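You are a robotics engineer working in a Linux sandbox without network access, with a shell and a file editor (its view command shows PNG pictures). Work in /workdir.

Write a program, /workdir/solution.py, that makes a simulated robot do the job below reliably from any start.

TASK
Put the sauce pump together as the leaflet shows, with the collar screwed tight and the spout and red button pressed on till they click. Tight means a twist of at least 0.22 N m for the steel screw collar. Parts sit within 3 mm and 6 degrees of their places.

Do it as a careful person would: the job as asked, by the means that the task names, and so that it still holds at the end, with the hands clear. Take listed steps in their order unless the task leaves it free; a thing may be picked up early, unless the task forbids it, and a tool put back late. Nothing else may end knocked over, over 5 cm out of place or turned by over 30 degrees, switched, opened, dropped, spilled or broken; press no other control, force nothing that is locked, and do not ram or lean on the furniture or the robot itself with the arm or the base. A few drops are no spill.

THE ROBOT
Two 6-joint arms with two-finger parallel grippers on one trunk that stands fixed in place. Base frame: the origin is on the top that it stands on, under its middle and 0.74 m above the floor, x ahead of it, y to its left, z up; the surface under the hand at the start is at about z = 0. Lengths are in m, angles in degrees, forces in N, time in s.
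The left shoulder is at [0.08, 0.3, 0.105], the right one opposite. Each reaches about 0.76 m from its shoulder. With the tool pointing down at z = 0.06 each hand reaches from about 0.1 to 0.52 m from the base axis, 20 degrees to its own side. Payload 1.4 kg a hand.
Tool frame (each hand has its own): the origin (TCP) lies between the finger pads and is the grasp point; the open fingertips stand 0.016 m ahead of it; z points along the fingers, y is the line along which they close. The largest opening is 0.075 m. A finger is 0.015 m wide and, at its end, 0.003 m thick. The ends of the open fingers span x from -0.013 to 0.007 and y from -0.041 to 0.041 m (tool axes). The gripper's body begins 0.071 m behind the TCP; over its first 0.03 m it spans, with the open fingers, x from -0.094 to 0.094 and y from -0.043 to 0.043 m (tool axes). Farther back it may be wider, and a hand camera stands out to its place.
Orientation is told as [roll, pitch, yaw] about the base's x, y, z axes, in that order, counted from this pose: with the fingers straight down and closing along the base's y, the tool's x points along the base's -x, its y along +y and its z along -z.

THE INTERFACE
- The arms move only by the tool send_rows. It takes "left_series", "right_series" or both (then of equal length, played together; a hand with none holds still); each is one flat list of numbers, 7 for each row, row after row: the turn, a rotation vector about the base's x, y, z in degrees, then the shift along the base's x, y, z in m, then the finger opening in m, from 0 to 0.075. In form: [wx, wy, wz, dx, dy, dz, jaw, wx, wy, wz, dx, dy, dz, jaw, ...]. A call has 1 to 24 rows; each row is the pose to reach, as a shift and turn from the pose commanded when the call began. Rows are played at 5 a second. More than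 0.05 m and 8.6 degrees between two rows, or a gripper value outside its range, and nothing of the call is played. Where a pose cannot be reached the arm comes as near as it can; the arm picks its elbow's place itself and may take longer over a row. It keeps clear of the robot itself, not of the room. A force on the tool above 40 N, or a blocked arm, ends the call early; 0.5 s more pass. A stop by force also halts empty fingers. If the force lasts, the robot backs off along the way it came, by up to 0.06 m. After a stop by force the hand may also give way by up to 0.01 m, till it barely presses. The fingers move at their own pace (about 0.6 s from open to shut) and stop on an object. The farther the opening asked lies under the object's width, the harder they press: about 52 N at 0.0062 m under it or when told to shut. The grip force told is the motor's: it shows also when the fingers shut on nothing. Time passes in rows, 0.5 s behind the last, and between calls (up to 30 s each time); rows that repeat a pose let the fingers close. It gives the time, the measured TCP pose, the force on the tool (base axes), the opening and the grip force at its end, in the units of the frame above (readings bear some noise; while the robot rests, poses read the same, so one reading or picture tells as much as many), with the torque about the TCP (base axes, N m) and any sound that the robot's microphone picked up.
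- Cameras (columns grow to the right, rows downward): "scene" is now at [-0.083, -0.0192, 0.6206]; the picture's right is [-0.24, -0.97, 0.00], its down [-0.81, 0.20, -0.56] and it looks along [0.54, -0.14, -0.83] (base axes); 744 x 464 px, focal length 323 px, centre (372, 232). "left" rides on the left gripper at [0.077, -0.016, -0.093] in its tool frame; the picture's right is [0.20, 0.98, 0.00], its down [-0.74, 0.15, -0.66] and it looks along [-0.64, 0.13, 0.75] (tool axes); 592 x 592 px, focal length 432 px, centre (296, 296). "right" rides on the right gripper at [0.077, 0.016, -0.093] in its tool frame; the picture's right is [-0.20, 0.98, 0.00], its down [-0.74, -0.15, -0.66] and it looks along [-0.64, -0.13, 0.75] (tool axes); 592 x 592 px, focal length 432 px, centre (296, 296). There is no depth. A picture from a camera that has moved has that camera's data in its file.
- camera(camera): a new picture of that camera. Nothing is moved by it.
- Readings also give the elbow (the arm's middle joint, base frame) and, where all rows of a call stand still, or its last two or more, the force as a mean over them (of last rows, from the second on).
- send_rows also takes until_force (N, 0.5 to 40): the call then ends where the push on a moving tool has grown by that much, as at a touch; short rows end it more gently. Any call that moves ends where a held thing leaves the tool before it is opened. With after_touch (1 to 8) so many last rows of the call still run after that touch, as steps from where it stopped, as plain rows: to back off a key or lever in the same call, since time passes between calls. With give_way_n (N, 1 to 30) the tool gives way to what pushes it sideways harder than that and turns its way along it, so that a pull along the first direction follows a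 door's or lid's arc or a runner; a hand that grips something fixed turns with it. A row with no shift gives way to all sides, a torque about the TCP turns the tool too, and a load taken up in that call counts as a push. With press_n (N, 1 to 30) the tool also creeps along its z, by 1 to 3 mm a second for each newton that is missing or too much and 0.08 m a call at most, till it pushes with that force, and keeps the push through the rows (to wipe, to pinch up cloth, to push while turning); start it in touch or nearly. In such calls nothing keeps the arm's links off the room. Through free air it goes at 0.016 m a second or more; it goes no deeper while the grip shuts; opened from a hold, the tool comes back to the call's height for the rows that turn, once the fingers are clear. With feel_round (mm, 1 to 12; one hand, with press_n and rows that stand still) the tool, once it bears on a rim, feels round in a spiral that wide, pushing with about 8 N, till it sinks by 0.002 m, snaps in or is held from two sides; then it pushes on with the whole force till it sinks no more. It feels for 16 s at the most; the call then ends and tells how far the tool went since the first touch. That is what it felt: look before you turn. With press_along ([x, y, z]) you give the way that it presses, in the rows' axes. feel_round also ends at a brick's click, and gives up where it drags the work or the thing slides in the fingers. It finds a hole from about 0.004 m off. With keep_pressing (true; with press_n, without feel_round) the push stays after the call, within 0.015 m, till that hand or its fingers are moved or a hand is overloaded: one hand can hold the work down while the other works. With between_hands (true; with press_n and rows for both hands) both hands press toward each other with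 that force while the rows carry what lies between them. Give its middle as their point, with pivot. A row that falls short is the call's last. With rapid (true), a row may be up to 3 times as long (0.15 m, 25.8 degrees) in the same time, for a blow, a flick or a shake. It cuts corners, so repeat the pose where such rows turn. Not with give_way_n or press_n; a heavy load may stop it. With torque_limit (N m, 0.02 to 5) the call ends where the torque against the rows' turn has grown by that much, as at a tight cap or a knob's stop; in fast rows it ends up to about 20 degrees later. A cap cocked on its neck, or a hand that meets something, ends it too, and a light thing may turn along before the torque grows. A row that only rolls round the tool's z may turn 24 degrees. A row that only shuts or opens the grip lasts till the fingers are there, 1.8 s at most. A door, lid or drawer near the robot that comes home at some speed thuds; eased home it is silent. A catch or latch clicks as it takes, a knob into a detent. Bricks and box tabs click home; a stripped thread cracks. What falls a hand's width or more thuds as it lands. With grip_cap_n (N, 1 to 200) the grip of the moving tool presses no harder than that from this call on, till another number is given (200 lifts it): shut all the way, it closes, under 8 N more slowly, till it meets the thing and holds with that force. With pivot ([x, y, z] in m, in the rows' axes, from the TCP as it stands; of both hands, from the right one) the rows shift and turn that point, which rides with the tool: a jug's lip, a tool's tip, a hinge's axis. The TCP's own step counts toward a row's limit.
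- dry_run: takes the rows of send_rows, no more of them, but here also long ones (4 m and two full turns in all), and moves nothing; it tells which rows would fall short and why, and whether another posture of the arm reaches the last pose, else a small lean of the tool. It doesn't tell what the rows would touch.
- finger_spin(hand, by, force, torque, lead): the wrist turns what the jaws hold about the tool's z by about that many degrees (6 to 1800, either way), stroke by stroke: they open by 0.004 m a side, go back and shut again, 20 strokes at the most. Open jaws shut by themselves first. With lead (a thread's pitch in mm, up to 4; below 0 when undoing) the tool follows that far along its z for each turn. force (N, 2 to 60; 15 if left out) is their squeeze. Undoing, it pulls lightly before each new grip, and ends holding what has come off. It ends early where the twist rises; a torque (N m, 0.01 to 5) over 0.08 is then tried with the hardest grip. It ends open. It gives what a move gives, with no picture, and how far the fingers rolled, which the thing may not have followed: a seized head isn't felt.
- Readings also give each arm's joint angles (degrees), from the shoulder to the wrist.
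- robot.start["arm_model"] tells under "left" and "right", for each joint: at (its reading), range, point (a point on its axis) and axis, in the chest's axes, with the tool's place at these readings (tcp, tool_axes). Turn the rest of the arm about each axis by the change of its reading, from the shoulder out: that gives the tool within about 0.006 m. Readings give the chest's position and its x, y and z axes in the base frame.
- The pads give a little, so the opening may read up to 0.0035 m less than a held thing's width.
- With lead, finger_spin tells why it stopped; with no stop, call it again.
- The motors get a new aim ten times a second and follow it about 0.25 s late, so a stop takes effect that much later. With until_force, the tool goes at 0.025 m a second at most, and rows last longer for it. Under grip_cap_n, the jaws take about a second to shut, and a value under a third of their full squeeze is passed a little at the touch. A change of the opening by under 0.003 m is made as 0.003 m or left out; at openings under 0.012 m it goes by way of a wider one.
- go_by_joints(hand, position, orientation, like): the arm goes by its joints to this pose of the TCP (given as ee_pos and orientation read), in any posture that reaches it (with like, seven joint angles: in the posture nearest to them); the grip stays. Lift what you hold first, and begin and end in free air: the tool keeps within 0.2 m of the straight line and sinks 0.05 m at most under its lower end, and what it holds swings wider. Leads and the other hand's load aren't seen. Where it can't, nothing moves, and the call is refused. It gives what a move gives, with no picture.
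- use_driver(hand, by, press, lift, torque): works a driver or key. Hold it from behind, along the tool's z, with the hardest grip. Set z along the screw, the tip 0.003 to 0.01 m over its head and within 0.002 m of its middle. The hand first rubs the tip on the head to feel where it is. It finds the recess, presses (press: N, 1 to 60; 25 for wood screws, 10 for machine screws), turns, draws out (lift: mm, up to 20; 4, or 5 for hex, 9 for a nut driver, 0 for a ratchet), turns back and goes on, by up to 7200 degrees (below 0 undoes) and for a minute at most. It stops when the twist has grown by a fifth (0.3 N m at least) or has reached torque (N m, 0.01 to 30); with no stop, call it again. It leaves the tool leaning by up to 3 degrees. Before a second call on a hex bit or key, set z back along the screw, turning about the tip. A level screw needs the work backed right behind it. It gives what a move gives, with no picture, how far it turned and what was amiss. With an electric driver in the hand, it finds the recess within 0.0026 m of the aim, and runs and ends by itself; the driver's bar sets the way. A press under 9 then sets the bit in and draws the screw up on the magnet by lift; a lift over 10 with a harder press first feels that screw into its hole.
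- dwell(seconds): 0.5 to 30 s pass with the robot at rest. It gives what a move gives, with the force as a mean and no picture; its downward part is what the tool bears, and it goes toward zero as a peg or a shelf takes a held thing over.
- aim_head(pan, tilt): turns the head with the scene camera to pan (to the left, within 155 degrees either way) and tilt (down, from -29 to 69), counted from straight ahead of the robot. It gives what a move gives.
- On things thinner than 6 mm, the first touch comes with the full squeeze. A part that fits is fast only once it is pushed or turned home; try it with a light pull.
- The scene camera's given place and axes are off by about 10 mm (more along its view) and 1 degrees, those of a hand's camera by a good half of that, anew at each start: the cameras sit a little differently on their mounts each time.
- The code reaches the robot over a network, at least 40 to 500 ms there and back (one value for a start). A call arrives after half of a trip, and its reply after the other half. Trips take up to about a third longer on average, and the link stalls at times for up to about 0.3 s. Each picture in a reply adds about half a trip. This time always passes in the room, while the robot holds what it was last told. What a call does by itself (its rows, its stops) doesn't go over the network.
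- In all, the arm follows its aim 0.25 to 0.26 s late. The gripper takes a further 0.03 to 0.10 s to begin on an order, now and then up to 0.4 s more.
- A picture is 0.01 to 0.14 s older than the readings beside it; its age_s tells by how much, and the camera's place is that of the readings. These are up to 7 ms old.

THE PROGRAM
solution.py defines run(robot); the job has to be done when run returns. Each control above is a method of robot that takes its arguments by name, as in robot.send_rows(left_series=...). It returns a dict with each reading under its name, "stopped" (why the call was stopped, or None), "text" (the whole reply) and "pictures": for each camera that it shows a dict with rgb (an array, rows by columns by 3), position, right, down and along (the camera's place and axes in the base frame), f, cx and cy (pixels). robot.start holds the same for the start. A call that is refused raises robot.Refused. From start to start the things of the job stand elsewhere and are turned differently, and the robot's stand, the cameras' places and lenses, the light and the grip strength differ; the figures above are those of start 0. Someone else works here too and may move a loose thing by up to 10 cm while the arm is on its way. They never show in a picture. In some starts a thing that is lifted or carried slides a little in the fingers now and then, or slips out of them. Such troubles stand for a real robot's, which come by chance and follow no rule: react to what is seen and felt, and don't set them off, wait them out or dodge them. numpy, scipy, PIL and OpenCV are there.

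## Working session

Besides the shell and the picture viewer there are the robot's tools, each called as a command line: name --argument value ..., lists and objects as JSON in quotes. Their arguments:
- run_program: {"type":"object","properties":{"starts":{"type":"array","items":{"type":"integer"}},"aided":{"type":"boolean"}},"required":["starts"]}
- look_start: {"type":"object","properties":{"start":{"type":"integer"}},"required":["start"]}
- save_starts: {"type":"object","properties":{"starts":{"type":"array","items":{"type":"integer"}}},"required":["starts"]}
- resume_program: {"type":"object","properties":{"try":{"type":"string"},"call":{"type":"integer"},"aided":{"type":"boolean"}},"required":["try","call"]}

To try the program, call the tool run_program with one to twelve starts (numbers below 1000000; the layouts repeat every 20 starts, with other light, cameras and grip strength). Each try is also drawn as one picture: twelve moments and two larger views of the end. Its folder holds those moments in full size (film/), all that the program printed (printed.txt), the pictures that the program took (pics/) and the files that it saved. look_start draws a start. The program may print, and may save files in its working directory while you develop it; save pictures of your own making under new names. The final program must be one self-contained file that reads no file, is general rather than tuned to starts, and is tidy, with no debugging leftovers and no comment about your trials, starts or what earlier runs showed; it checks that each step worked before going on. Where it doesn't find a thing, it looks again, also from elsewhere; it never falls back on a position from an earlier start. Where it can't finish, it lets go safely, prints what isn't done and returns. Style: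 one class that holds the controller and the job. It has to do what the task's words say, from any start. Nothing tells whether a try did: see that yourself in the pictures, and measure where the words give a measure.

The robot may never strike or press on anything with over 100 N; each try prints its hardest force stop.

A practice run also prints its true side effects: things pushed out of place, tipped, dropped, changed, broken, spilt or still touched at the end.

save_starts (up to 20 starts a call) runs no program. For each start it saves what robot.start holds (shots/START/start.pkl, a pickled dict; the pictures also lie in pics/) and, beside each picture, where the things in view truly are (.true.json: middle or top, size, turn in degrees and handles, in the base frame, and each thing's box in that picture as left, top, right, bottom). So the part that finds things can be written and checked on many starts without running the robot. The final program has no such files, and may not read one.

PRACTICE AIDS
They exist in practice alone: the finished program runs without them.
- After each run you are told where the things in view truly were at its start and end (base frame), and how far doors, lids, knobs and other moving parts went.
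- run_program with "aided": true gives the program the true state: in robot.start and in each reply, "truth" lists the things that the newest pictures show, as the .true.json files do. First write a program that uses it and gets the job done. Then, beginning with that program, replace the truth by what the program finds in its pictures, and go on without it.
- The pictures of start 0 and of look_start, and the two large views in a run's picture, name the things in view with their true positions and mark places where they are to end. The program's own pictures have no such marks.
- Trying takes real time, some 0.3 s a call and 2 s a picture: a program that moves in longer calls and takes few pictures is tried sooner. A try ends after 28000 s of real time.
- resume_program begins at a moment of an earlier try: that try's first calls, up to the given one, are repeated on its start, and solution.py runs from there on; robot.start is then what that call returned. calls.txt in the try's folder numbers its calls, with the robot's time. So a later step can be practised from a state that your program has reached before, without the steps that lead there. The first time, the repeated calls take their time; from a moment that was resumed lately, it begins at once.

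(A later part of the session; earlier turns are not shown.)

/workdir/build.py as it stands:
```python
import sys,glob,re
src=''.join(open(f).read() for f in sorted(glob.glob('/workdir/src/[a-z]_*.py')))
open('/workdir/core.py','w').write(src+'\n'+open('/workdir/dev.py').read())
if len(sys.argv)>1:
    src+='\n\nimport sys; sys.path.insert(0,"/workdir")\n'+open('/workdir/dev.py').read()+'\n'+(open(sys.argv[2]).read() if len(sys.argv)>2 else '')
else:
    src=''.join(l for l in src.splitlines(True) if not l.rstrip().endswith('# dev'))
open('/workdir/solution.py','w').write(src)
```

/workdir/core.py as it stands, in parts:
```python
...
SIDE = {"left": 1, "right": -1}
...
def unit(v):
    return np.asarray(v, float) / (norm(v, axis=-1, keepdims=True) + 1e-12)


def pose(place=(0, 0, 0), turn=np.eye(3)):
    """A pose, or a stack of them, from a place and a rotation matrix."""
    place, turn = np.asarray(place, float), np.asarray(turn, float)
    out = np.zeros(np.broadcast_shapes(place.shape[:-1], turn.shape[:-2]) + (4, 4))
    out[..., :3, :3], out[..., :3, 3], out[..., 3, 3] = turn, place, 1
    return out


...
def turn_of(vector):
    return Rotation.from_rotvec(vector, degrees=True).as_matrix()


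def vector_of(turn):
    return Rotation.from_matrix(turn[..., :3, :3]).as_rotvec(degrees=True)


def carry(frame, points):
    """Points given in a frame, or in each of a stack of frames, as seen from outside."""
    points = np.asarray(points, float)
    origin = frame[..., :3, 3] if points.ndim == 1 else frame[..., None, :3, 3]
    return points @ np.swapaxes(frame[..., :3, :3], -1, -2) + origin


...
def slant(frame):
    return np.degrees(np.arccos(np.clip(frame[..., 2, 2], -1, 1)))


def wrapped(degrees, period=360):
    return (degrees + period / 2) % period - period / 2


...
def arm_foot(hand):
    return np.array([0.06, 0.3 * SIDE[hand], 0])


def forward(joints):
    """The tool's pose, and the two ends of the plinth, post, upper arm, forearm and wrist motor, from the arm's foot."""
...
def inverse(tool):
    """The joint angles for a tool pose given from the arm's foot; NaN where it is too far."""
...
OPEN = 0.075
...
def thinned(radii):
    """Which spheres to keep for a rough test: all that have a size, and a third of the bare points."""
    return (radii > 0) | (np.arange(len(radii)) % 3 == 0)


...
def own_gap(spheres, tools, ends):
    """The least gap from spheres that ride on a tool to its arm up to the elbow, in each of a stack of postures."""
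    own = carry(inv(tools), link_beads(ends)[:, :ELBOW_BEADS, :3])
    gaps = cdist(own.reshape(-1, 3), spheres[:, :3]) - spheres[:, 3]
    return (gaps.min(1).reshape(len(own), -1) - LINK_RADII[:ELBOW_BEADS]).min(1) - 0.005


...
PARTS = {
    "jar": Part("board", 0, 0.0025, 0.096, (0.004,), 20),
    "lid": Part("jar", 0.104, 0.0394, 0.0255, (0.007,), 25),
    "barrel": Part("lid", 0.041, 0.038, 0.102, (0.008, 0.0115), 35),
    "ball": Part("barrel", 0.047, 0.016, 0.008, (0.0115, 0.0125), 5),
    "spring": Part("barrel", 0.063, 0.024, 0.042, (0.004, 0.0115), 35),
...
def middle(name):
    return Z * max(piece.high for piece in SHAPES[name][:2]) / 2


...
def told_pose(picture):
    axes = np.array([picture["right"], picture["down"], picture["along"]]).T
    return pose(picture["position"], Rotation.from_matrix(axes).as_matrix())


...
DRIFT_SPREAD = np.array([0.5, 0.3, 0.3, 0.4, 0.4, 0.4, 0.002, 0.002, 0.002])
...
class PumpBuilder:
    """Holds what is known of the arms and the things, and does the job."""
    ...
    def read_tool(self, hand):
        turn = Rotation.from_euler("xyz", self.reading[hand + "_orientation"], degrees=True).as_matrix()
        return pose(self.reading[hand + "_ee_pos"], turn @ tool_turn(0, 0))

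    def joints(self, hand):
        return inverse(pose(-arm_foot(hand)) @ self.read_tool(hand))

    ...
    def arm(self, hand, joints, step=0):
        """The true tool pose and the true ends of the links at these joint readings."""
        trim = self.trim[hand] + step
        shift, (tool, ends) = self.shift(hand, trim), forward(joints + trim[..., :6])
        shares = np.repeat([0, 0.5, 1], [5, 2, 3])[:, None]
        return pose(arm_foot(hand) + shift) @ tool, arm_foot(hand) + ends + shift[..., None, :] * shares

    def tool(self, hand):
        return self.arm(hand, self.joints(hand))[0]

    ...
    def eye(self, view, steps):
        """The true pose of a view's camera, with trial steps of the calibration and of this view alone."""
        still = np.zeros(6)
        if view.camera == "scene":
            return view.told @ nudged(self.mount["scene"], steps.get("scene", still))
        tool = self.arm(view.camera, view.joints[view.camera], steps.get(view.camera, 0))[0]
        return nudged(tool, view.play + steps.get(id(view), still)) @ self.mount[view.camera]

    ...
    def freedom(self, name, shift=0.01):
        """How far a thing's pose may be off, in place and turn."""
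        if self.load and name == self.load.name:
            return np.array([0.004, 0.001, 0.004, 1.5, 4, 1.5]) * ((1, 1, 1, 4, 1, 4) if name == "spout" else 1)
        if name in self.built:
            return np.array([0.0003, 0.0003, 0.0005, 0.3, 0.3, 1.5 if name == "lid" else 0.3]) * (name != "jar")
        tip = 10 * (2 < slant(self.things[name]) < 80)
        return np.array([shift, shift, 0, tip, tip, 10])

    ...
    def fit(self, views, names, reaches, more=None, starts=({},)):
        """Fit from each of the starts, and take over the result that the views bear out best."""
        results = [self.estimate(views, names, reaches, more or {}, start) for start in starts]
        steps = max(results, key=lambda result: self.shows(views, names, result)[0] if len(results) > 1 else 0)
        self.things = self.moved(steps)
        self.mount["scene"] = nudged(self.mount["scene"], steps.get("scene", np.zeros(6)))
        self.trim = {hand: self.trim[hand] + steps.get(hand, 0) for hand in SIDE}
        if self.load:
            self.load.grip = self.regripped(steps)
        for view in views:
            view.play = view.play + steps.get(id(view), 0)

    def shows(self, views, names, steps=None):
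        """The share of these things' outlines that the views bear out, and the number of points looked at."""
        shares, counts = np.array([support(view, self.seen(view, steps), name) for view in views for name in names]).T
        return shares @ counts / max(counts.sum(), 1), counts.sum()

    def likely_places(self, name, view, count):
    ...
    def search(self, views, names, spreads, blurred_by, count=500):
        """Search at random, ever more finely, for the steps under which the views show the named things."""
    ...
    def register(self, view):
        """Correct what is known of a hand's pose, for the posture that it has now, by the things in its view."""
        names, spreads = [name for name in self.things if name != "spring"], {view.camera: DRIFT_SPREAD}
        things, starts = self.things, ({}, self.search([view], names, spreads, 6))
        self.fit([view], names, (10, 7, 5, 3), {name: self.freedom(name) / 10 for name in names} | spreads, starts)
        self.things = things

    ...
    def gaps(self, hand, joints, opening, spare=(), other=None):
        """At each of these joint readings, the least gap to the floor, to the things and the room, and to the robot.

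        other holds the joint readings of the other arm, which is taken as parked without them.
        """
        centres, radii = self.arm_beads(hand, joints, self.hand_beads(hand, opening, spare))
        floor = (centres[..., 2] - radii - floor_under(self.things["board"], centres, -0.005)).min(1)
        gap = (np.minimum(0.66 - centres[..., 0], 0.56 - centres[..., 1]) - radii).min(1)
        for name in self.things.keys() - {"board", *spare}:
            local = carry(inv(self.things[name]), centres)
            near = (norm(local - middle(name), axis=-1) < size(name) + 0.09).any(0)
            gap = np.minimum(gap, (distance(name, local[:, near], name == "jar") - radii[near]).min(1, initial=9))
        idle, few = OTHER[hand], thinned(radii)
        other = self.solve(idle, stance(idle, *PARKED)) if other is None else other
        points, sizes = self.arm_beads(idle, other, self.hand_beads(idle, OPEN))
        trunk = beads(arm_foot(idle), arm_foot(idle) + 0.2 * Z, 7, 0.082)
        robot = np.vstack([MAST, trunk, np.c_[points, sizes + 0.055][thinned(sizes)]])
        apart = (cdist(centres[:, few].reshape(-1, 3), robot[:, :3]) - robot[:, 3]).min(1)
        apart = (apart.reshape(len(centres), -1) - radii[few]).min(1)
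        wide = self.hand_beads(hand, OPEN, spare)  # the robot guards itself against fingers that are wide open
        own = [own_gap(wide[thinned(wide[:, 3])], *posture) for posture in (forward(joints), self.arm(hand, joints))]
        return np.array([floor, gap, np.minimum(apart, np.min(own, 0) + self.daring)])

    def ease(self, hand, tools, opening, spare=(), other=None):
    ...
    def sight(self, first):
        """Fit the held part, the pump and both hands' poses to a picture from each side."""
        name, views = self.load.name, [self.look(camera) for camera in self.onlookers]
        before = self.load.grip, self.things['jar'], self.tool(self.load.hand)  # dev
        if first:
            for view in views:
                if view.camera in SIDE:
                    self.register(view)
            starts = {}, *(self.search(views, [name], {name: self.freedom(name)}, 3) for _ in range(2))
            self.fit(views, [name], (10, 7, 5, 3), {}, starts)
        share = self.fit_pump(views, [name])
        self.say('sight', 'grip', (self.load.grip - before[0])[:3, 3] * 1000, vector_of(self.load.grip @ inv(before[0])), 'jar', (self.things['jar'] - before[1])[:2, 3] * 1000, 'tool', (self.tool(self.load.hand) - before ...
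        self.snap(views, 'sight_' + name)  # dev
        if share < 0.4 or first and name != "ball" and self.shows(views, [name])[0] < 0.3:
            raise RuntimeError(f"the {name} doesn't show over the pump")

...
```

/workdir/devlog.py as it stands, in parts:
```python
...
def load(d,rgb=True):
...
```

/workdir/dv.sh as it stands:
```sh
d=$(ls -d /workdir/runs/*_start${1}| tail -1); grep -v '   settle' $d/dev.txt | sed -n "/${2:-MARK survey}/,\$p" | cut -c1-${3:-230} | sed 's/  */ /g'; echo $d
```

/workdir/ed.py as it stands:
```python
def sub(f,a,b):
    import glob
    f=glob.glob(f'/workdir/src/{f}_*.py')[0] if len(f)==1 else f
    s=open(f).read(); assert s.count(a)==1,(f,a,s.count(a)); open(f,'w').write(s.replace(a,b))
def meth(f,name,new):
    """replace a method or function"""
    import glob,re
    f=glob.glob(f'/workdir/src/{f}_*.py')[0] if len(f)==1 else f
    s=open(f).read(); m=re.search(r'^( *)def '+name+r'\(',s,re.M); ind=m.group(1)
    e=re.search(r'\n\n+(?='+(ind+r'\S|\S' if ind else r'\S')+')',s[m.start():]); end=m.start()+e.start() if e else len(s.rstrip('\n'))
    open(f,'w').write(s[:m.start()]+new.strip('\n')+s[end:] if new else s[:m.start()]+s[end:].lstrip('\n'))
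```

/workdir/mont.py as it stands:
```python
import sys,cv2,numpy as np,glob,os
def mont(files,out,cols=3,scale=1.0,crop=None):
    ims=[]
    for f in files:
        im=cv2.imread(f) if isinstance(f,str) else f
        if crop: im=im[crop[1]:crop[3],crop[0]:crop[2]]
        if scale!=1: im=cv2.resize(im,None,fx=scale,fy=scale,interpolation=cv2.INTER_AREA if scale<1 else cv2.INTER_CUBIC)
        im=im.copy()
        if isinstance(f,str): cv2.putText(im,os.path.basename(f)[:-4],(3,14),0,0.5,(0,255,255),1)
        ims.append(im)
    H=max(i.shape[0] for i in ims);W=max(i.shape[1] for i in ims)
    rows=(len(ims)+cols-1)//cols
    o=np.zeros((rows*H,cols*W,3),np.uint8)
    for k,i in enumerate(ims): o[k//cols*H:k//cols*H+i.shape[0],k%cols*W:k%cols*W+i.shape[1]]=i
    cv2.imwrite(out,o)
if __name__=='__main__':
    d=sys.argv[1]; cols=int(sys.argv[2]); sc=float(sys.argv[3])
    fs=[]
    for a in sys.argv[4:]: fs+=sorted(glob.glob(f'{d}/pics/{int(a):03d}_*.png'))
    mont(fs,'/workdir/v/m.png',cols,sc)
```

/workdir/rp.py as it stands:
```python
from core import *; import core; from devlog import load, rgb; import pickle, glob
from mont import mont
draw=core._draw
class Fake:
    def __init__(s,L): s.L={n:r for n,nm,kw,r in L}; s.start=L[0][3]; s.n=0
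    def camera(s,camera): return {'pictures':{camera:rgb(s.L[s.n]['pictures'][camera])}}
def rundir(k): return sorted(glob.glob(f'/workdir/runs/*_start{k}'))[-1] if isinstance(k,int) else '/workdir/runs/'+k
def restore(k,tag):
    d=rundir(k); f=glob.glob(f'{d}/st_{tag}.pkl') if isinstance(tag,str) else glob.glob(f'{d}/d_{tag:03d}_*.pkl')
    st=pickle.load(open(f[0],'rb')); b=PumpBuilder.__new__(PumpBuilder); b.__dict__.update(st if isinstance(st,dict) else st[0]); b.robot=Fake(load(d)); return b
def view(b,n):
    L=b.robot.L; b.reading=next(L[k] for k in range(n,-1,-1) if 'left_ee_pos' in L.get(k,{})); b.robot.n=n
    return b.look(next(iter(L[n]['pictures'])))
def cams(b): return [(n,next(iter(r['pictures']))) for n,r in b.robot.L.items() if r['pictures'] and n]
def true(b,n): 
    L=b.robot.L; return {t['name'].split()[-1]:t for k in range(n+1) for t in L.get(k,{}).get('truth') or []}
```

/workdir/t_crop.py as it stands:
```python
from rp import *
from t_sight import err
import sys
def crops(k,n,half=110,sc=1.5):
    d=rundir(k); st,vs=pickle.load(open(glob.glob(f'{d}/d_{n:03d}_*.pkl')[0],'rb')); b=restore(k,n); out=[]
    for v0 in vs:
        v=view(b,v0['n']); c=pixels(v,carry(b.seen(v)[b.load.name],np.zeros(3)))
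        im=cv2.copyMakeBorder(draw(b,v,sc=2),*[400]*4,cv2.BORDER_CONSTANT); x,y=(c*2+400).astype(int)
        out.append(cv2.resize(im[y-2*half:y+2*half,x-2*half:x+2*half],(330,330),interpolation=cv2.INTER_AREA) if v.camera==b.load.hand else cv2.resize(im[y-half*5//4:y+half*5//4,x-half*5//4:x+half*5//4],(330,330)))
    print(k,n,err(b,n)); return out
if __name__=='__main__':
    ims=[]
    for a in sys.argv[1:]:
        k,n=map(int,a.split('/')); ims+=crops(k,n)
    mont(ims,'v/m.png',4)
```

View /workdir/v/m.png

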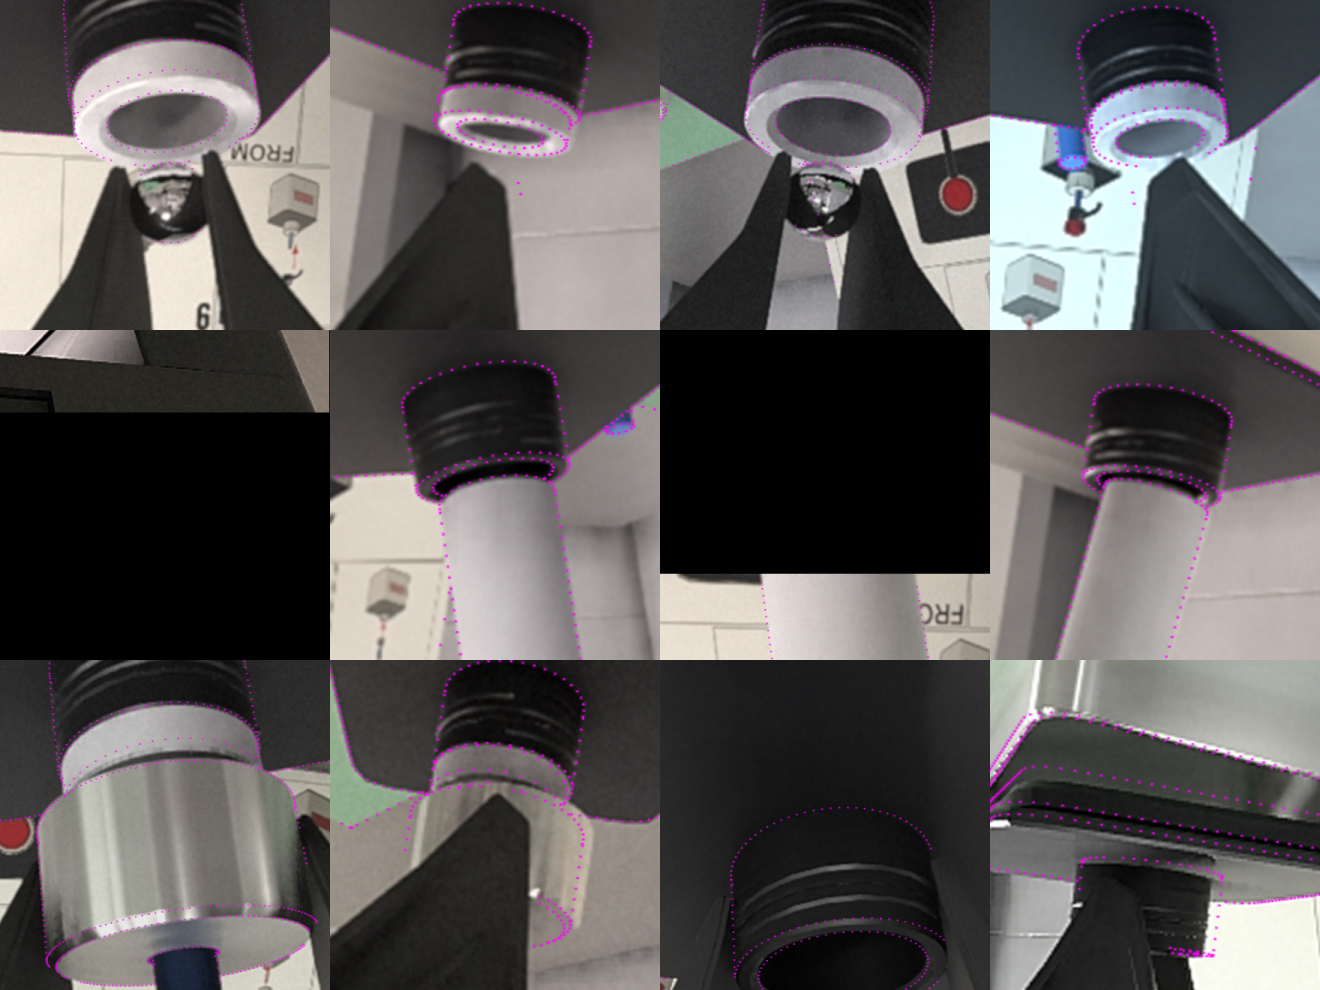

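```bash
cd /workdir && export OMP_NUM_THREADS=1 OPENBLAS_NUM_THREADS=1 && cat > t_sight.py <<'E'
from rp import *
import sys,re,time,os
from multiprocessing import Pool
cv2.setNumThreads(1)
def err(b,n):
    t=true(b,n); name=b.load.name
    d=np.array(t[name]['centre'])-t['jar']['centre']
    J=b.things['jar']; F=b.tool(b.load.hand)@b.load.grip
    c={'spout':np.array([0,-0.029,0.017])}.get(name,middle(name))
    return (carry(F,c)-carry(J,middle('jar'))-d)*1000
def nums(s): return np.array(s.split(),float)
class Seq(Fake):
    def camera(s,camera):
        s.n=s.ns[camera]; return Fake.camera(s,camera)
def one(d):
    out=[]; R=Seq(load(d)); lines=open(d+'/dev.txt').read().split('\n'); b=None; names=os.environ.get('N','').split()
    for i,l in enumerate(lines):
        if ' watch ' in l or 'MARK' in l: b=None; count=0
        m=re.match(r'\[(\d+) \d+s\] sight grip \[(.*?)\] \[(.*?)\] jar \[(.*?)\]',l)
        if not m: continue
        n=int(m[1]); st,vs=pickle.load(open(glob.glob(f'{d}/d_{n:03d}_sight*.pkl')[0],'rb'))
        if names and st['load'].name not in names: continue
        first='sight' not in lines[i-1]
        if b is None:
            b=PumpBuilder.__new__(PumpBuilder); b.__dict__.update(st); b.robot=R; b.trim=dict(b.calibrated); b.__dict__.setdefault('onlookers',tuple(v['camera'] for v in vs))
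            g=b.load.grip; b.load.grip=pose(g[:3,3]-nums(m[2])/1000,turn_of(nums(m[3])).T@g[:3,:3])
            for k in b.built: b.things[k]=pose((*-nums(m[4])/1000,0))@b.things[k]
            fresh=True
        count+=1
        if count>6 or not (first or count<3 or st['load'].name=='collar'): continue
        R.ns={v['camera']:v['n'] for v in vs}; b.reading=next(R.L[k] for k in range(n,-1,-1) if 'left_ee_pos' in R.L[k]); t=time.time()
        try: b.sight(first); ok=1
        except RuntimeError: ok=0
        fresh=False
        out.append((d[-12:],n,b.load.name,err(b,n),ok,time.time()-t,slant(inv(b.things['jar'])@b.tool(b.load.hand)@b.load.grip)-true(b,n)[b.load.name]['tilt']))
    return out
if __name__=='__main__':
    with Pool(2) as p: res=sum(p.map(one,sorted(glob.glob('/workdir/runs/03[78]_*')),1),[])
    pickle.dump(res,open(f'v/sight_{sys.argv[1]}.pkl','wb'))
    for name in list(PARTS)[1:]:
        r=[x for x in res if x[2]==name]
        if not r: continue
        e=np.array([x[3] for x in r]); h=norm(e[:,:2],axis=1)
        print(name,len(e),'xy',np.percentile(h,[50,80,90,97,100]),'tilt',np.percentile([abs(wrapped(x[6],180)) for x in r],[50,90,100]),'fail',sum(1-x[4] for x in r),'t%.1f'%np.mean([x[5] for x in r]),' '.join(f'{x[0][-3:]}/{x[1]}' for x in r if norm(x[3][:2])>3.2)[:100])
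E
time python3 t_sight.py base
```

```text
lid 52 xy [0.8 1.4 2.3 3.6 4.1] tilt [0.2 0.6 1. ] fail 0 t1.6 119/81 105/53 105/56
barrel 44 xy [0.9 1.6 2.9 3.9 6. ] tilt [0.3 0.6 4.9] fail 2 t1.3 108/88 108/93 109/76 109/84
ball 40 xy [2.1 3.6 5.1 5.8 6.9] tilt [24.8 43.6 44.8] fail 0 t1.4 108/140 108/143 117/132 117/140 119/172 102/115 110/97 110/101 111/137 111/141 118/86 118/92
spring 44 xy [ 1.2  2.4  2.5  4.2 13.4] tilt [ 1.5  8.4 15.2] fail 0 t1.6 109/187 111/161 113/157
piston 40 xy [1.1 1.8 2.3 5.6 6.1] tilt [0.4 0.9 2.2] fail 0 t1.4 113/208 113/212
collar 106 xy [1.2 2.5 3.7 4.6 5. ] tilt [0.2 0.7 1. ] fail 0 t1.4 116/184 116/190 116/209 116/216 116/219 116/224 102/205 102/212 109/356 109/361 127/341 127/346 127/
spout 38 xy [2.3 3.5 4.1 4.4 5.1] tilt [0.9 1.4 1.9] fail 0 t1.7 100/430 117/387 117/395 102/360 102/365 109/537 109/540 112/407 112/410 114/400
button 36 xy [1.5 2.  2.1 2.2 2.2] tilt [0.3 0.7 0.9] fail 0 t1.7 
real	5m7.074s
user	9m37.975s
sys	0m5.598s
```

```bash
cd /workdir && export OMP_NUM_THREADS=1 OPENBLAS_NUM_THREADS=1 && python3 - <<'E'
from ed import *
sub('g','''            starts = {}, *(self.search(views, [name], {name: self.freedom(name)}, 3) for _ in range(2))
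            self.fit(views, [name], (10, 7, 5, 3), {}, starts)
''','''            names, drift = [name, *self.built], {self.load.hand: DRIFT_SPREAD * (np.arange(9) > 5)}
            starts = {}, *(self.search(views, [name], spreads, 3) for spreads in (drift, {name: self.freedom(name)}, drift | {name: self.freedom(name)}))
            self.fit(views, [name], (10, 7, 5, 3), drift, starts)
''')
sub('d','''            return np.array([0.004, 0.001, 0.004, 1.5, 4, 1.5]) * ((1, 1, 1, 4, 1, 4) if name == "spout" else 1)''','''            return np.array([0.004, 0.001, 0.004, 1.5, 4, 1.5]) * {"spout": (1, 1, 1, 4, 1, 4), "ball": 0}.get(name, 1)''')
E
python3 build.py; time N="lid barrel ball collar spring" python3 t_sight.py a; python3 t_crop.py 109/76 109/84 109/192 109/206 111/161 113/157
```

```text
lid 52 xy [1.3 2.7 3.1 5.1 6.9] tilt [0.2 0.6 1. ] fail 0 t1.6 117/53 117/58 112/53 114/39 127/81
barrel 44 xy [0.9 1.8 2.6 3.8 6.7] tilt [0.2 0.6 0.8] fail 2 t1.3 109/76 109/84 110/67
ball 40 xy [1.3 1.8 2.2 2.4 2.7] tilt [24.8 43.5 44.8] fail 0 t1.3 
spring 44 xy [ 1.3  2.3  2.6  3.9 13. ] tilt [ 1.7  8.2 15.3] fail 0 t1.6 109/187 111/161
collar 106 xy [1.1 2.4 3.1 3.6 4.9] tilt [0.2 0.6 1. ] fail 0 t1.3 116/190 116/209 116/216 102/212 109/356 109/361 127/365 127/368 127/376 127/432
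109 76 [-1.8  0.3  2.5]
109 84 [-2.3 -0.9  2.2]
109 192 [-3.   1.3  1.9]
109 206 [-2.4  3.2  0.4]
111 161 [-3.2  2.5  2. ]
113 157 [-3.7  2.4  5.3]
real	3m37.245s
user	6m39.671s
sys	0m3.911s
```

```bash
cd /workdir && export OMP_NUM_THREADS=1 OPENBLAS_NUM_THREADS=1 && python3 - <<'E'
from ed import *
sub('g','''            for view in views:
                if view.camera in SIDE:
                    self.register(view)
            names, drift = [name, *self.built], {self.load.hand: DRIFT_SPREAD * (np.arange(9) > 5)}
            starts = {}, *(self.search(views, [name], spreads, 3) for spreads in (drift, {name: self.freedom(name)}, drift | {name: self.freedom(name)}))
            self.fit(views, [name], (10, 7, 5, 3), drift, starts)
''','''            for view in views:
                if view.camera in SIDE and self.trim[view.camera] is self.calibrated[view.camera]:
                    pass
            for view in [view for view in views if view.camera in SIDE and np.array_equal(self.trim[view.camera], self.calibrated[view.camera])]:
                self.register(view)
            starts = {}, *(self.search(views, [name], {name: self.freedom(name)}, 3) for _ in range(2))
            self.fit(views, [name], (10, 7, 5, 3), {}, starts)
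''')
E
python3 build.py; time N="lid collar" python3 t_sight.py b;  python3 t_crop.py 109/76 109/84 109/192 109/206 111/161 113/157 >/dev/null
```

```text
lid 52 xy [0.7 1.3 1.9 3.3 4.1] tilt [0.2 0.7 0.9] fail 0 t1.4 105/53 105/56
collar 106 xy [1.1 2.4 3.5 4.5 6.8] tilt [0.2 0.7 1. ] fail 0 t1.1 116/184 116/190 116/209 116/216 116/219 116/224 102/202 102/212 109/356 109/361 127/365 127/368 127/
real	1m42.163s
user	3m9.852s
sys	0m2.321s
```

View /workdir/v/m.png

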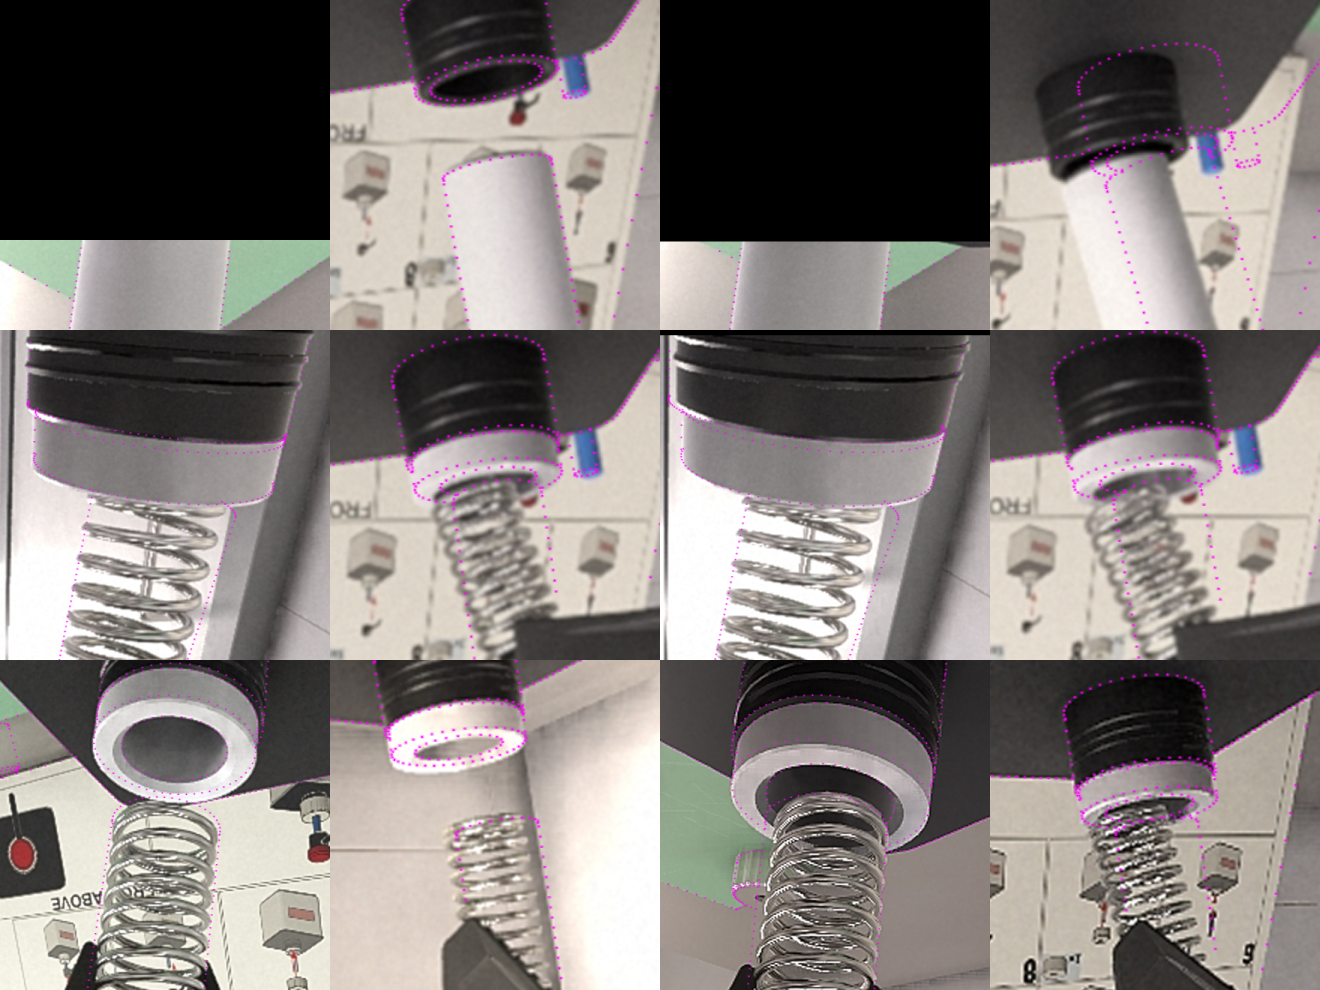

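```bash
cd /workdir && export OMP_NUM_THREADS=1 OPENBLAS_NUM_THREADS=1 && python3 - <<'E'
import pickle,numpy as np
R={k:[x for x in pickle.load(open(f'v/sight_{k}.pkl','rb')) if x[2]=='collar'] for k in ('base','a','b')}
for d in sorted({x[0] for x in R['a']}):
    print(d[-3:],' | '.join(' '.join('%.0f'%(10*np.hypot(*x[3][:2])) for x in R[k] if x[0]==d) for k in R))
E
sh dv.sh 109 "MARK lid" 200 | sed -n 2,16p
```

```text
100 6 12 9 10 | 5 12 4 9 | 6 12 4 10
101 14 14 19 7 | 13 13 18 6 | 14 14 18 6
103 8 7 7 10 6 10 | 8 6 7 10 14 14 | 8 7 7 10 11 12
104 9 16 7 12 | 9 18 9 11 | 9 16 9 11
106 10 12 10 12 11 8 | 10 13 11 13 11 10 | 10 12 10 12 11 11
108 9 8 14 13 19 16 | 8 9 14 12 6 16 | 9 8 14 13 10 16
116 24 22 41 35 37 34 46 46 | 24 22 18 34 36 32 30 28 | 24 22 41 35 37 34 46 46
117 7 4 16 10 | 8 4 8 10 | 7 4 8 10
119 13 10 18 27 | 12 9 13 28 | 13 10 18 28
102 21 26 23 25 32 38 | 21 26 23 24 24 34 | 21 26 23 35 25 35
105 10 11 24 15 | 10 11 9 7 | 10 11 13 12
109 25 23 40 35 | 25 23 40 35 | 25 23 39 35
110 9 9 9 10 | 8 9 9 12 | 9 9 9 10
111 10 7 8 8 | 11 7 6 7 | 10 7 8 7
112 23 17 15 19 | 26 17 12 19 | 23 17 16 19
113 24 24 19 15 15 | 20 23 19 20 21 | 24 24 19 15 15
114 9 5 11 8 8 5 | 8 5 11 8 8 5 | 9 5 11 8 7 5
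115 5 23 6 4 5 4 | 5 25 6 4 5 2 | 5 23 6 4 4 3
118 8 5 5 9 7 | 7 4 5 8 7 | 8 5 5 9 7
127 7 7 45 50 35 38 43 50 18 9 33 37 | 8 7 27 30 33 37 22 49 18 9 32 36 | 7 7 9 7 35 38 49 68 18 9 33 37
[63 108s] take barrel left 0.9 lean 45 False
[67 116s] seen 0.74 [-1.2 -1. 0. ] [-0.7 0.1 0. 0. -0.7 -0. 2.2 -1.1 0.9]
[70 122s] shut tcp [447.7 285.1 118.9] F [-0.1 0.2 0.2] T [-2. -1. -1.] w 36.6 g 55 | 
[72 128s] watch right 0.82 40.0 50.0 0.3 0.96
[76 133s] sight grip [-0.2 -1.9 -0.3] [ 0.7 0.3 -0.5] jar [-2. 2.7] tool [-1.3 2.1 -0.1] [77 68 0 82 0 81] at [ 2.1 1.3 162. ]
[84 142s] sight grip [ 0.2 -0. -0.1] [ 0. 0.2 -0. ] jar [0.4 0.4] tool [-0.9 0.5 -0.1] [77 11 0 26 0 29] at [ 1.8 2.2 142.1]
[84 142s] TROUBLE barrel the barrel doesn't show over the pump
[84 142s] MARK trouble_84 wall 376 cpu 36 mem 521
[89 157s] watch right 0.8 50.0 50.0 0.27 0.91
[93 162s] sight grip [-0. 0.1 0. ] [-0. -0. 0.] jar [-0.7 -0.4] tool [-1.1 2.4 -0.2] [77 80 0 76 0 76] at [ 2.1 -4.3 159.1]
[100 170s] sight grip [ 0. -0. 0.] [ 0. 0.1 -0. ] jar [-0.1 -0.3] tool [-1.7 -0.6 -1. ] [76 75 94 77 94 77] at [ 1. 1.6 140.3]
[101 175s] lower [ 1. -1. 125.5][-0.2 0.4] tcp [ 277.9 -119.5 244.1] F [-0.2 0.2 -1.7] T [3. 1. 0.] w 36.6 g 55 | 
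[102 180s] lower [ 1.7 -0.8 49.4][-0.3 0.4] tcp [ 277.5 -119.9 168. ] F [-0.4 0.1 0.6] T [-1. 1. -2.] w 36.6 g 55 | 
[106 183s] inspect barrel 0.55 217.0 [ 1. -4. 40.5] 1.8 label 0.71
[106 183s] MARK barrel wall 462 cpu 41 mem 521
```

```bash
cd /workdir && export OMP_NUM_THREADS=1 OPENBLAS_NUM_THREADS=1 && cat > t1.py <<'E'
from rp import *
b=restore('038_start109',84); L=b.robot.L
for n in range(74,85):
    r=L[n]
    if 'left_ee_pos' in r: print(n,r['t'],np.array(r['left_ee_pos'])*1000,np.array(r['right_ee_pos'])*1000,np.array(r['right_orientation']),np.array(r['left_contact_force']),np.array(r['right_contact_force']),true(b,n)['jar']['centre'])
E
python3 t1.py; python3 t_crop.py 116/179 116/184 109/356 102/212 127/368 127/432
```

```text
77 137.0 [ 273.  -115.9  259. ] [ 141.6 -229.1  231.1] [ -1.6 -48.8  43.9] [ 0.  -0.1  0.4] [-0.8  0.5  0.4] [0.279, -0.129, 0.068]
78 138.1 [ 274.4 -114.7  265.3] [ 141.6 -229.1  231.1] [ -1.6 -48.8  43.9] [-0.4  0.4 -1.1] [-0.7  0.3  0.1] [0.279, -0.129, 0.068]
79 139.1 [ 275.3 -115.8  264.3] [ 141.6 -229.1  231.1] [ -1.6 -48.8  43.9] [ 0.  -0.2  0.3] [-0.4 -0.5  0.3] [0.279, -0.129, 0.068]
80 140.2 [ 273.4 -115.8  259. ] [ 141.6 -229.1  231.1] [ -1.6 -48.8  43.9] [ 1.5 -0.1  0.3] [ 0.3 -0.4  0. ] [0.279, -0.129, 0.068]
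81 141.2 [ 274.4 -114.7  264.6] [ 141.6 -229.1  231.1] [ -1.6 -48.8  43.9] [-0.8  0.6 -1. ] [-0.7 -0.3  0.4] [0.279, -0.129, 0.068]
82 142.3 [ 274.2 -115.5  263.3] [ 141.6 -229.1  231.1] [ -1.6 -48.8  43.9] [ 0.2 -0.1  0.2] [0.  0.4 0.7] [0.279, -0.129, 0.068]Traceback (most recent call last):
  File "/workdir/t_crop.py", line 14, in <module>
    k,n=map(int,a.split('/')); ims+=crops(k,n)
                                    ~~~~~^^^^^
  File "/workdir/t_crop.py", line 5, in crops
    d=rundir(k); st,vs=pickle.load(open(glob.glob(f'{d}/d_{n:03d}_*.pkl')[0],'rb')); b=restore(k,n); out=[]
                                        ~~~~~~~~~~~~~~~~~~~~~~~~~~~~~~~~~^^^
IndexError: list index out of range
```

```bash
cd /workdir && export OMP_NUM_THREADS=1 OPENBLAS_NUM_THREADS=1 && cat > t1.py <<'E'
from rp import *
b=restore('038_start109',84); L=b.robot.L
for n in range(70,88):
    r=L[n]
    print(n,list(r['pictures']),[(round(p.get('age_s',0),2),np.array(p['position'])*1000,np.array(p['along'])*100) for p in r['pictures'].values()] if r['pictures'] else (r['t'],np.array(r['right_ee_pos'])*1000,np.array(r['right_orientation'])), true(b,n)['jar']['centre'])
mont([rgb(L[n]['pictures']['right'])['rgb'][:,:,::-1] for n in (76,84)],'v/m.png',2)
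E
python3 t1.py | grep -v "^7[789]\|^8[01]"
```

```text
70 [] (122.0, array([ 320. , -296.2,  343.1]), array([ -1.9, -51. ,   4.7])) [0.279, -0.129, 0.068]
71 [] (123.5, array([ 320. , -296.2,  343.1]), array([ -1.9, -51. ,   4.7])) [0.279, -0.129, 0.068]
72 [] (127.8, array([ 320.1, -296.1,  343.2]), array([ -1.9, -51. ,   4.8])) [0.279, -0.129, 0.068]
73 [] (132.7, array([ 140.9, -227.3,  232. ]), array([ -2.2, -49.2,  45.8])) [0.279, -0.129, 0.068]
74 ['scene'] [(0.03, array([-79.2,  -0. , 622.4]), array([ 57.5,  -0. , -81.8]))] [0.279, -0.129, 0.068]
75 ['left'] [(0.03, array([215.7, -21. , 293.2]), array([ 51.6, -85.5,  -5.4]))] [0.279, -0.129, 0.068]
76 ['right'] [(0.03, array([  42.1, -299. ,  233.8]), array([81.5, 58. , -0.5]))] [0.279, -0.129, 0.068]
82 [] (142.3, array([ 141.6, -229.1,  231.1]), array([ -1.6, -48.8,  43.9])) [0.279, -0.129, 0.068]
83 ['left'] [(0.03, array([210.7, -10.6, 257.1]), array([ 51.4, -85.5,   6.9]))] [0.279, -0.129, 0.068]
84 ['right'] [(0.02, array([  41.7, -299.3,  233.8]), array([81.9, 57.4, -1.2]))] [0.279, -0.129, 0.068]
85 [] (144.5, array([ 141.6, -229.2,  231.1]), array([ -1.6, -48.8,  43.9])) [0.279, -0.129, 0.068]
86 [] (149.6, array([ 141.7, -229.2,  231.1]), array([ -1.6, -48.8,  43.9])) [0.279, -0.129, 0.068]
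87 [] (152.5, array([ 321.5, -297.9,  343. ]), array([ -3. , -51.2,   5.2])) [0.279, -0.129, 0.068]
```

View /workdir/v/m.png

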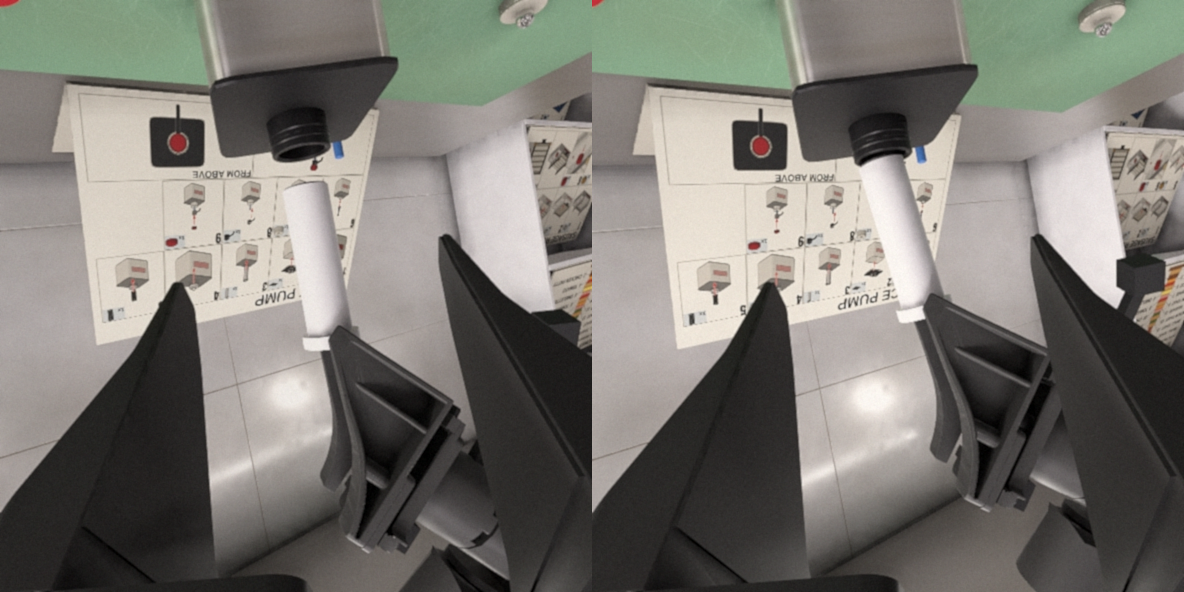

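```bash
cd /workdir && export OMP_NUM_THREADS=1 OPENBLAS_NUM_THREADS=1 && cat > t1.py <<'E'
from rp import *
b=restore('038_start109',84); L=b.robot.L
for n in (73,77,82):
    b.reading=L[n]; print(n,b.joints('right'),np.array(L[n]['right_joint angles']),b.gaps('right',b.joints('right')[None],OPEN,other=b.joints('left')).T*1000,L[n]['right_contact_force'],L[n]['right_wrist_torque'])
for n in (76,84): print(n,inverse(pose(-arm_foot('right'))@told_pose(L[n]['pictures']['right'])@inv(b.told_mount['right'])))
print(b.aimed['right']); print(L[73]['text'][:200])
# how often is a picture's told pose unlike the last reading?
out=[]
for d in sorted(glob.glob('runs/03[78]_*')):
    L=load(d,False); r0=L[0][3]; b.reading=r0; tm={h:inv(b.read_tool(h))@told_pose(r0['pictures'][h]) for h in SIDE}
    for n,nm,kw,r in L[1:]:
        if 'left_ee_pos' in r: b.reading=r
        for h in SIDE:
            if h in r['pictures']: out.append(norm(vector_of(told_pose(r['pictures'][h])@inv(b.read_tool(h)@tm[h]))))
print(len(out),np.percentile(out,[50,80,90,97,99,100])*10)
E
python3 t1.py
```

```text
73 [ 41.2 -61.   26.1  75.7   1.3  -3. ] [ 42.1 -61.1   0.  116.2  75.7  89.4  -2.4] [[143.2 479.2  37.5]] [0.8, -0.4, 0.4] [-0.01, 0.0, 0.02]
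77 [ 39.8 -60.9  26.1  76.    1.5  -2.7] [ 40.2 -60.9   0.  116.1  76.   88.8  -2.5] [[143.5 478.4  37.1]] [-0.8, 0.5, 0.4] [-0.02, -0.05, -0.04]
82 [ 39.8 -60.9  26.1  76.    1.5  -2.7] [ 40.1 -60.9   0.  116.1  76.   88.8  -2.5] [[143.5 478.4  37.1]] [0.0, 0.4, 0.7] [-0.02, -0.02, -0.04]
76 [ 42.4 -61.   26.1  75.8  -0.2  -1.5]
84 [ 40.1 -60.8  26.1  76.    1.3  -2.6]
[ 36.4 -60.7  26.1  76.1   4.2  -5.2]
t: 132.7
left_ee_pos: [0.2787, -0.126, 0.2842]
left_orientation: [1.4, -46.2, -67.6]
left_contact_force: [-0.4, 0.4, -0.1]
left_mean force: [-0.03, 0.0, -0.19]
left_wrist_torque: [0.05, 0.0, -0.03]
le
2286 [1.  1.5 1.9 2.4 2.9 9.5]
```

```bash
cd /workdir && export OMP_NUM_THREADS=1 OPENBLAS_NUM_THREADS=1 && python3 - <<'E'
from ed import *
sub('e','''        own = [own_gap(wide[thinned(wide[:, 3])], *posture) for posture in (forward(joints), self.arm(hand, joints))]
        return np.array([floor, gap, np.minimum(apart, np.min(own, 0) + self.daring)])''','''        own = [own_gap(wide[thinned(wide[:, 3])], *posture) for posture in (forward(joints), self.arm(hand, joints))]
        steady = norm(forward(joints)[1][:, -2, :2], axis=1) - 0.04  # with its wrist over its foot the arm swings at random
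        return np.array([floor, gap, np.min([apart, steady, np.min(own, 0) + self.daring], 0)])''')
E
python3 build.py; cat > t1.py <<'E'
from rp import *
b=restore('038_start109',84); out=[]
for d in sorted(glob.glob('runs/03[78]_*')):
    for n,nm,kw,r in load(d,False):
        if 'left_ee_pos' in r:
            b.reading=r
            for h in SIDE:
                if h+'_series' in kw: out.append((norm(forward(b.joints(h))[1][-2,:2])*1000,d[-3:],n,h))
print([(round(x[0]),*x[1:]) for x in sorted(out)[:14]])
E
python3 t1.py; python3 t_crop.py 116/184 116/216 109/356 102/212 127/368 127/432
```

```text
[(12, '109', 73, 'right'), (27, '127', 169, 'right'), (28, '102', 357, 'left'), (31, '112', 113, 'right'), (32, '112', 36, 'right'), (34, '112', 144, 'right'), (35, '112', 86, 'right'), (36, '100', 64, 'right'), (36, '114', 117, 'right'), (37, '100', 38, 'right'), (37, '114', 157, 'right'), (37, '109', 167, 'right'), (38, '114', 36, 'right'), (40, '101', 145, 'right')]
116 184 [-2.9 -2.9  1.5]
116 216 [-2.9 -2.1  0.8]
109 356 [-2.9  2.8  1.4]
102 212 [-3.5 -1.5  0.7]
127 368 [-3.4 -1.7 -0.1]
127 432 [-3.1 -2.1  1.8]
```

View /workdir/v/m.png

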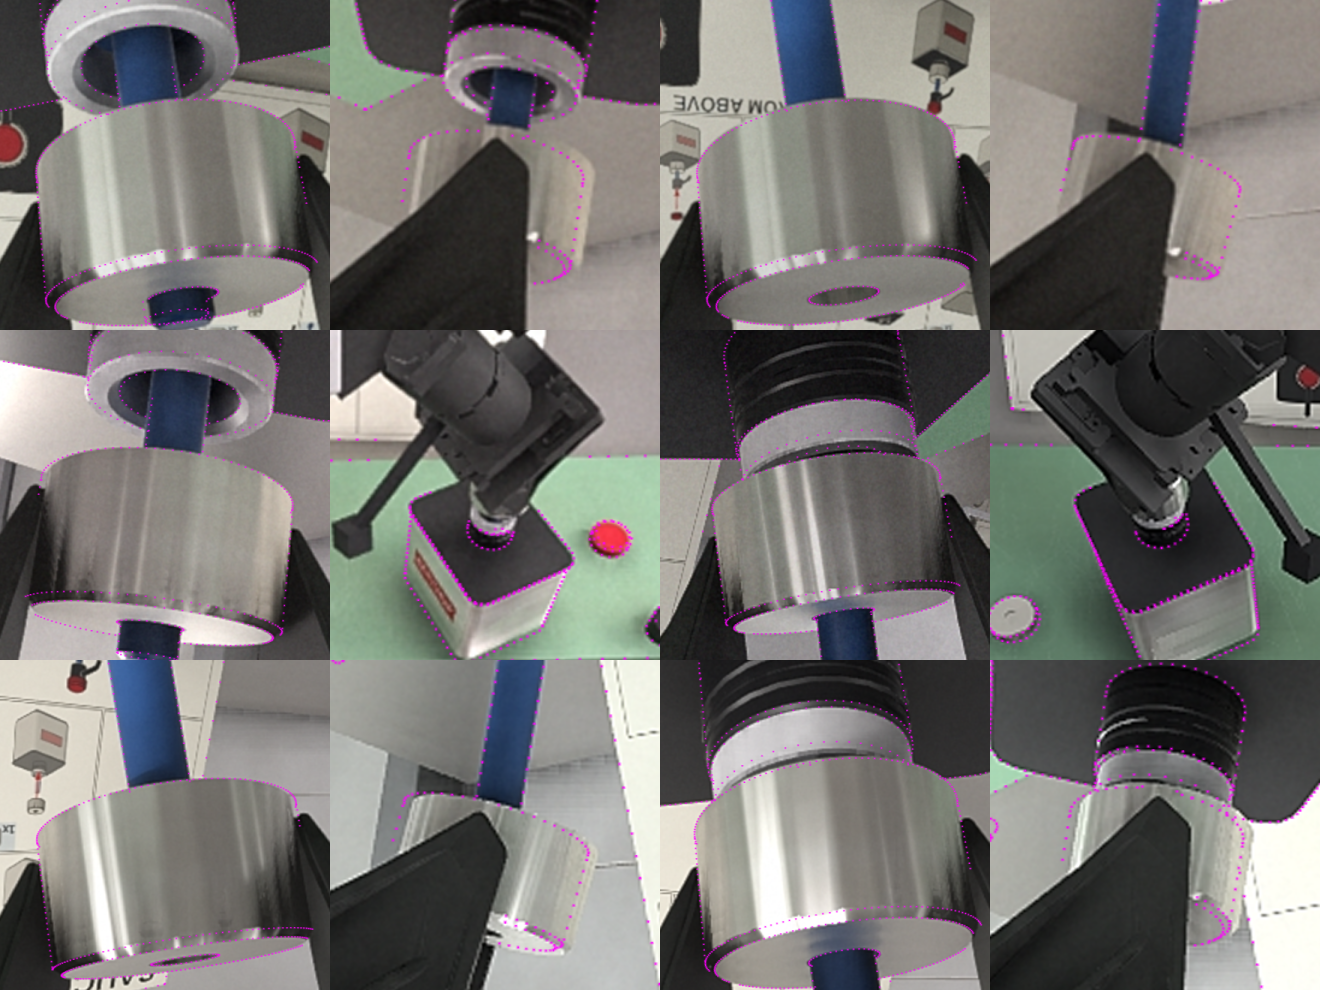

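```bash
cd /workdir && export OMP_NUM_THREADS=1 OPENBLAS_NUM_THREADS=1 && cat > t_bias.py <<'E'
from rp import *
import sys,re,time,os
from t_sight import err
from multiprocessing import Pool
cv2.setNumThreads(1)
def one(d):
    out=[]; R=Fake(load(d)); names=os.environ.get('N','').split(); cnt={}
    for f in sorted(glob.glob(d+'/d_*_sight_*.pkl')):
        st,vs=pickle.load(open(f,'rb')); name=st['load'].name
        cnt[name]=cnt.get(name,0)+1
        if names and name not in names or cnt[name] not in (2,4): continue
        b=PumpBuilder.__new__(PumpBuilder); b.__dict__.update(st); b.robot=R
        n=vs[-1]['n']; v=view(b,vs[0]['n']); h=b.load.hand
        ray=unit((b.tool(h)[:3,3]-b.eye(v,{})[:3,3])*(1,1,0)); e0=err(b,n)@ray
        o=[e0]
        for names_,more in (([name],{name:b.freedom(name)}),(b.built,{h:DRIFT_SPREAD})):
            for k in range(3): b.fit([v],names_,(4,3,3,2),dict.fromkeys(names_,np.zeros(6))|more)
            o.append(err(b,n)@ray)
        out.append((d[-12:],n,name,*o))
    return out
if __name__=='__main__':
    with Pool(2) as p: res=sum(p.map(one,sorted(glob.glob('/workdir/runs/03[78]_*')),1),[])
    for name in list(PARTS)[1:]:
        r=np.array([x[3:] for x in res if x[2]==name])
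        if len(r): print(name,len(r),'both',np.percentile(r[:,0],[10,50,90]),'part shift',np.percentile(r[:,1]-r[:,0],[10,50,90]),'hand shift',np.percentile(r[:,2]-r[:,1],[10,50,90]),'alone',np.percentile(r[:,2],[10,50,90]))
E
time python3 t_bias.py
```

```text
lid 31 both [-0.6  0.   1.6] part shift [-0.   0.   0.1] hand shift [-0.3  0.   0.4] alone [-0.9  0.2  1.9]
barrel 28 both [-0.5  0.1  0.8] part shift [-0.4 -0.   0.1] hand shift [-0.4  0.   0. ] alone [-1.1 -0.   1.2]
ball 28 both [-1.7  0.8  5.4] part shift [0. 0. 0.] hand shift [-0.1 -0.   0. ] alone [-1.7  0.8  5.4]
spring 32 both [-2.  -0.7  0.3] part shift [-1.9 -0.5  2.5] hand shift [-0.2 -0.   0.2] alone [-3.4 -1.1  2.2]
piston 24 both [-1.5 -0.5  0.3] part shift [-1.5 -0.8 -0.3] hand shift [-0.2  0.   1.3] alone [-2.6 -1.4  0.6]
collar 40 both [-2.7 -0.8  0.2] part shift [-1.4 -0.6 -0. ] hand shift [-0.3 -0.1  0. ] alone [-3.  -1.9 -0.6]
spout 26 both [-3.4  0.4  2.4] part shift [-1.  -0.2  0.1] hand shift [-0.1  0.1  0.2] alone [-3.4 -0.   2.1]
button 20 both [-1.5 -0.9  1. ] part shift [-0.4 -0.1  0.3] hand shift [-0.2 -0.   0.1] alone [-1.5 -1.2  0.5]
real	0m35.169s
user	1m7.208s
sys	0m0.431s
```

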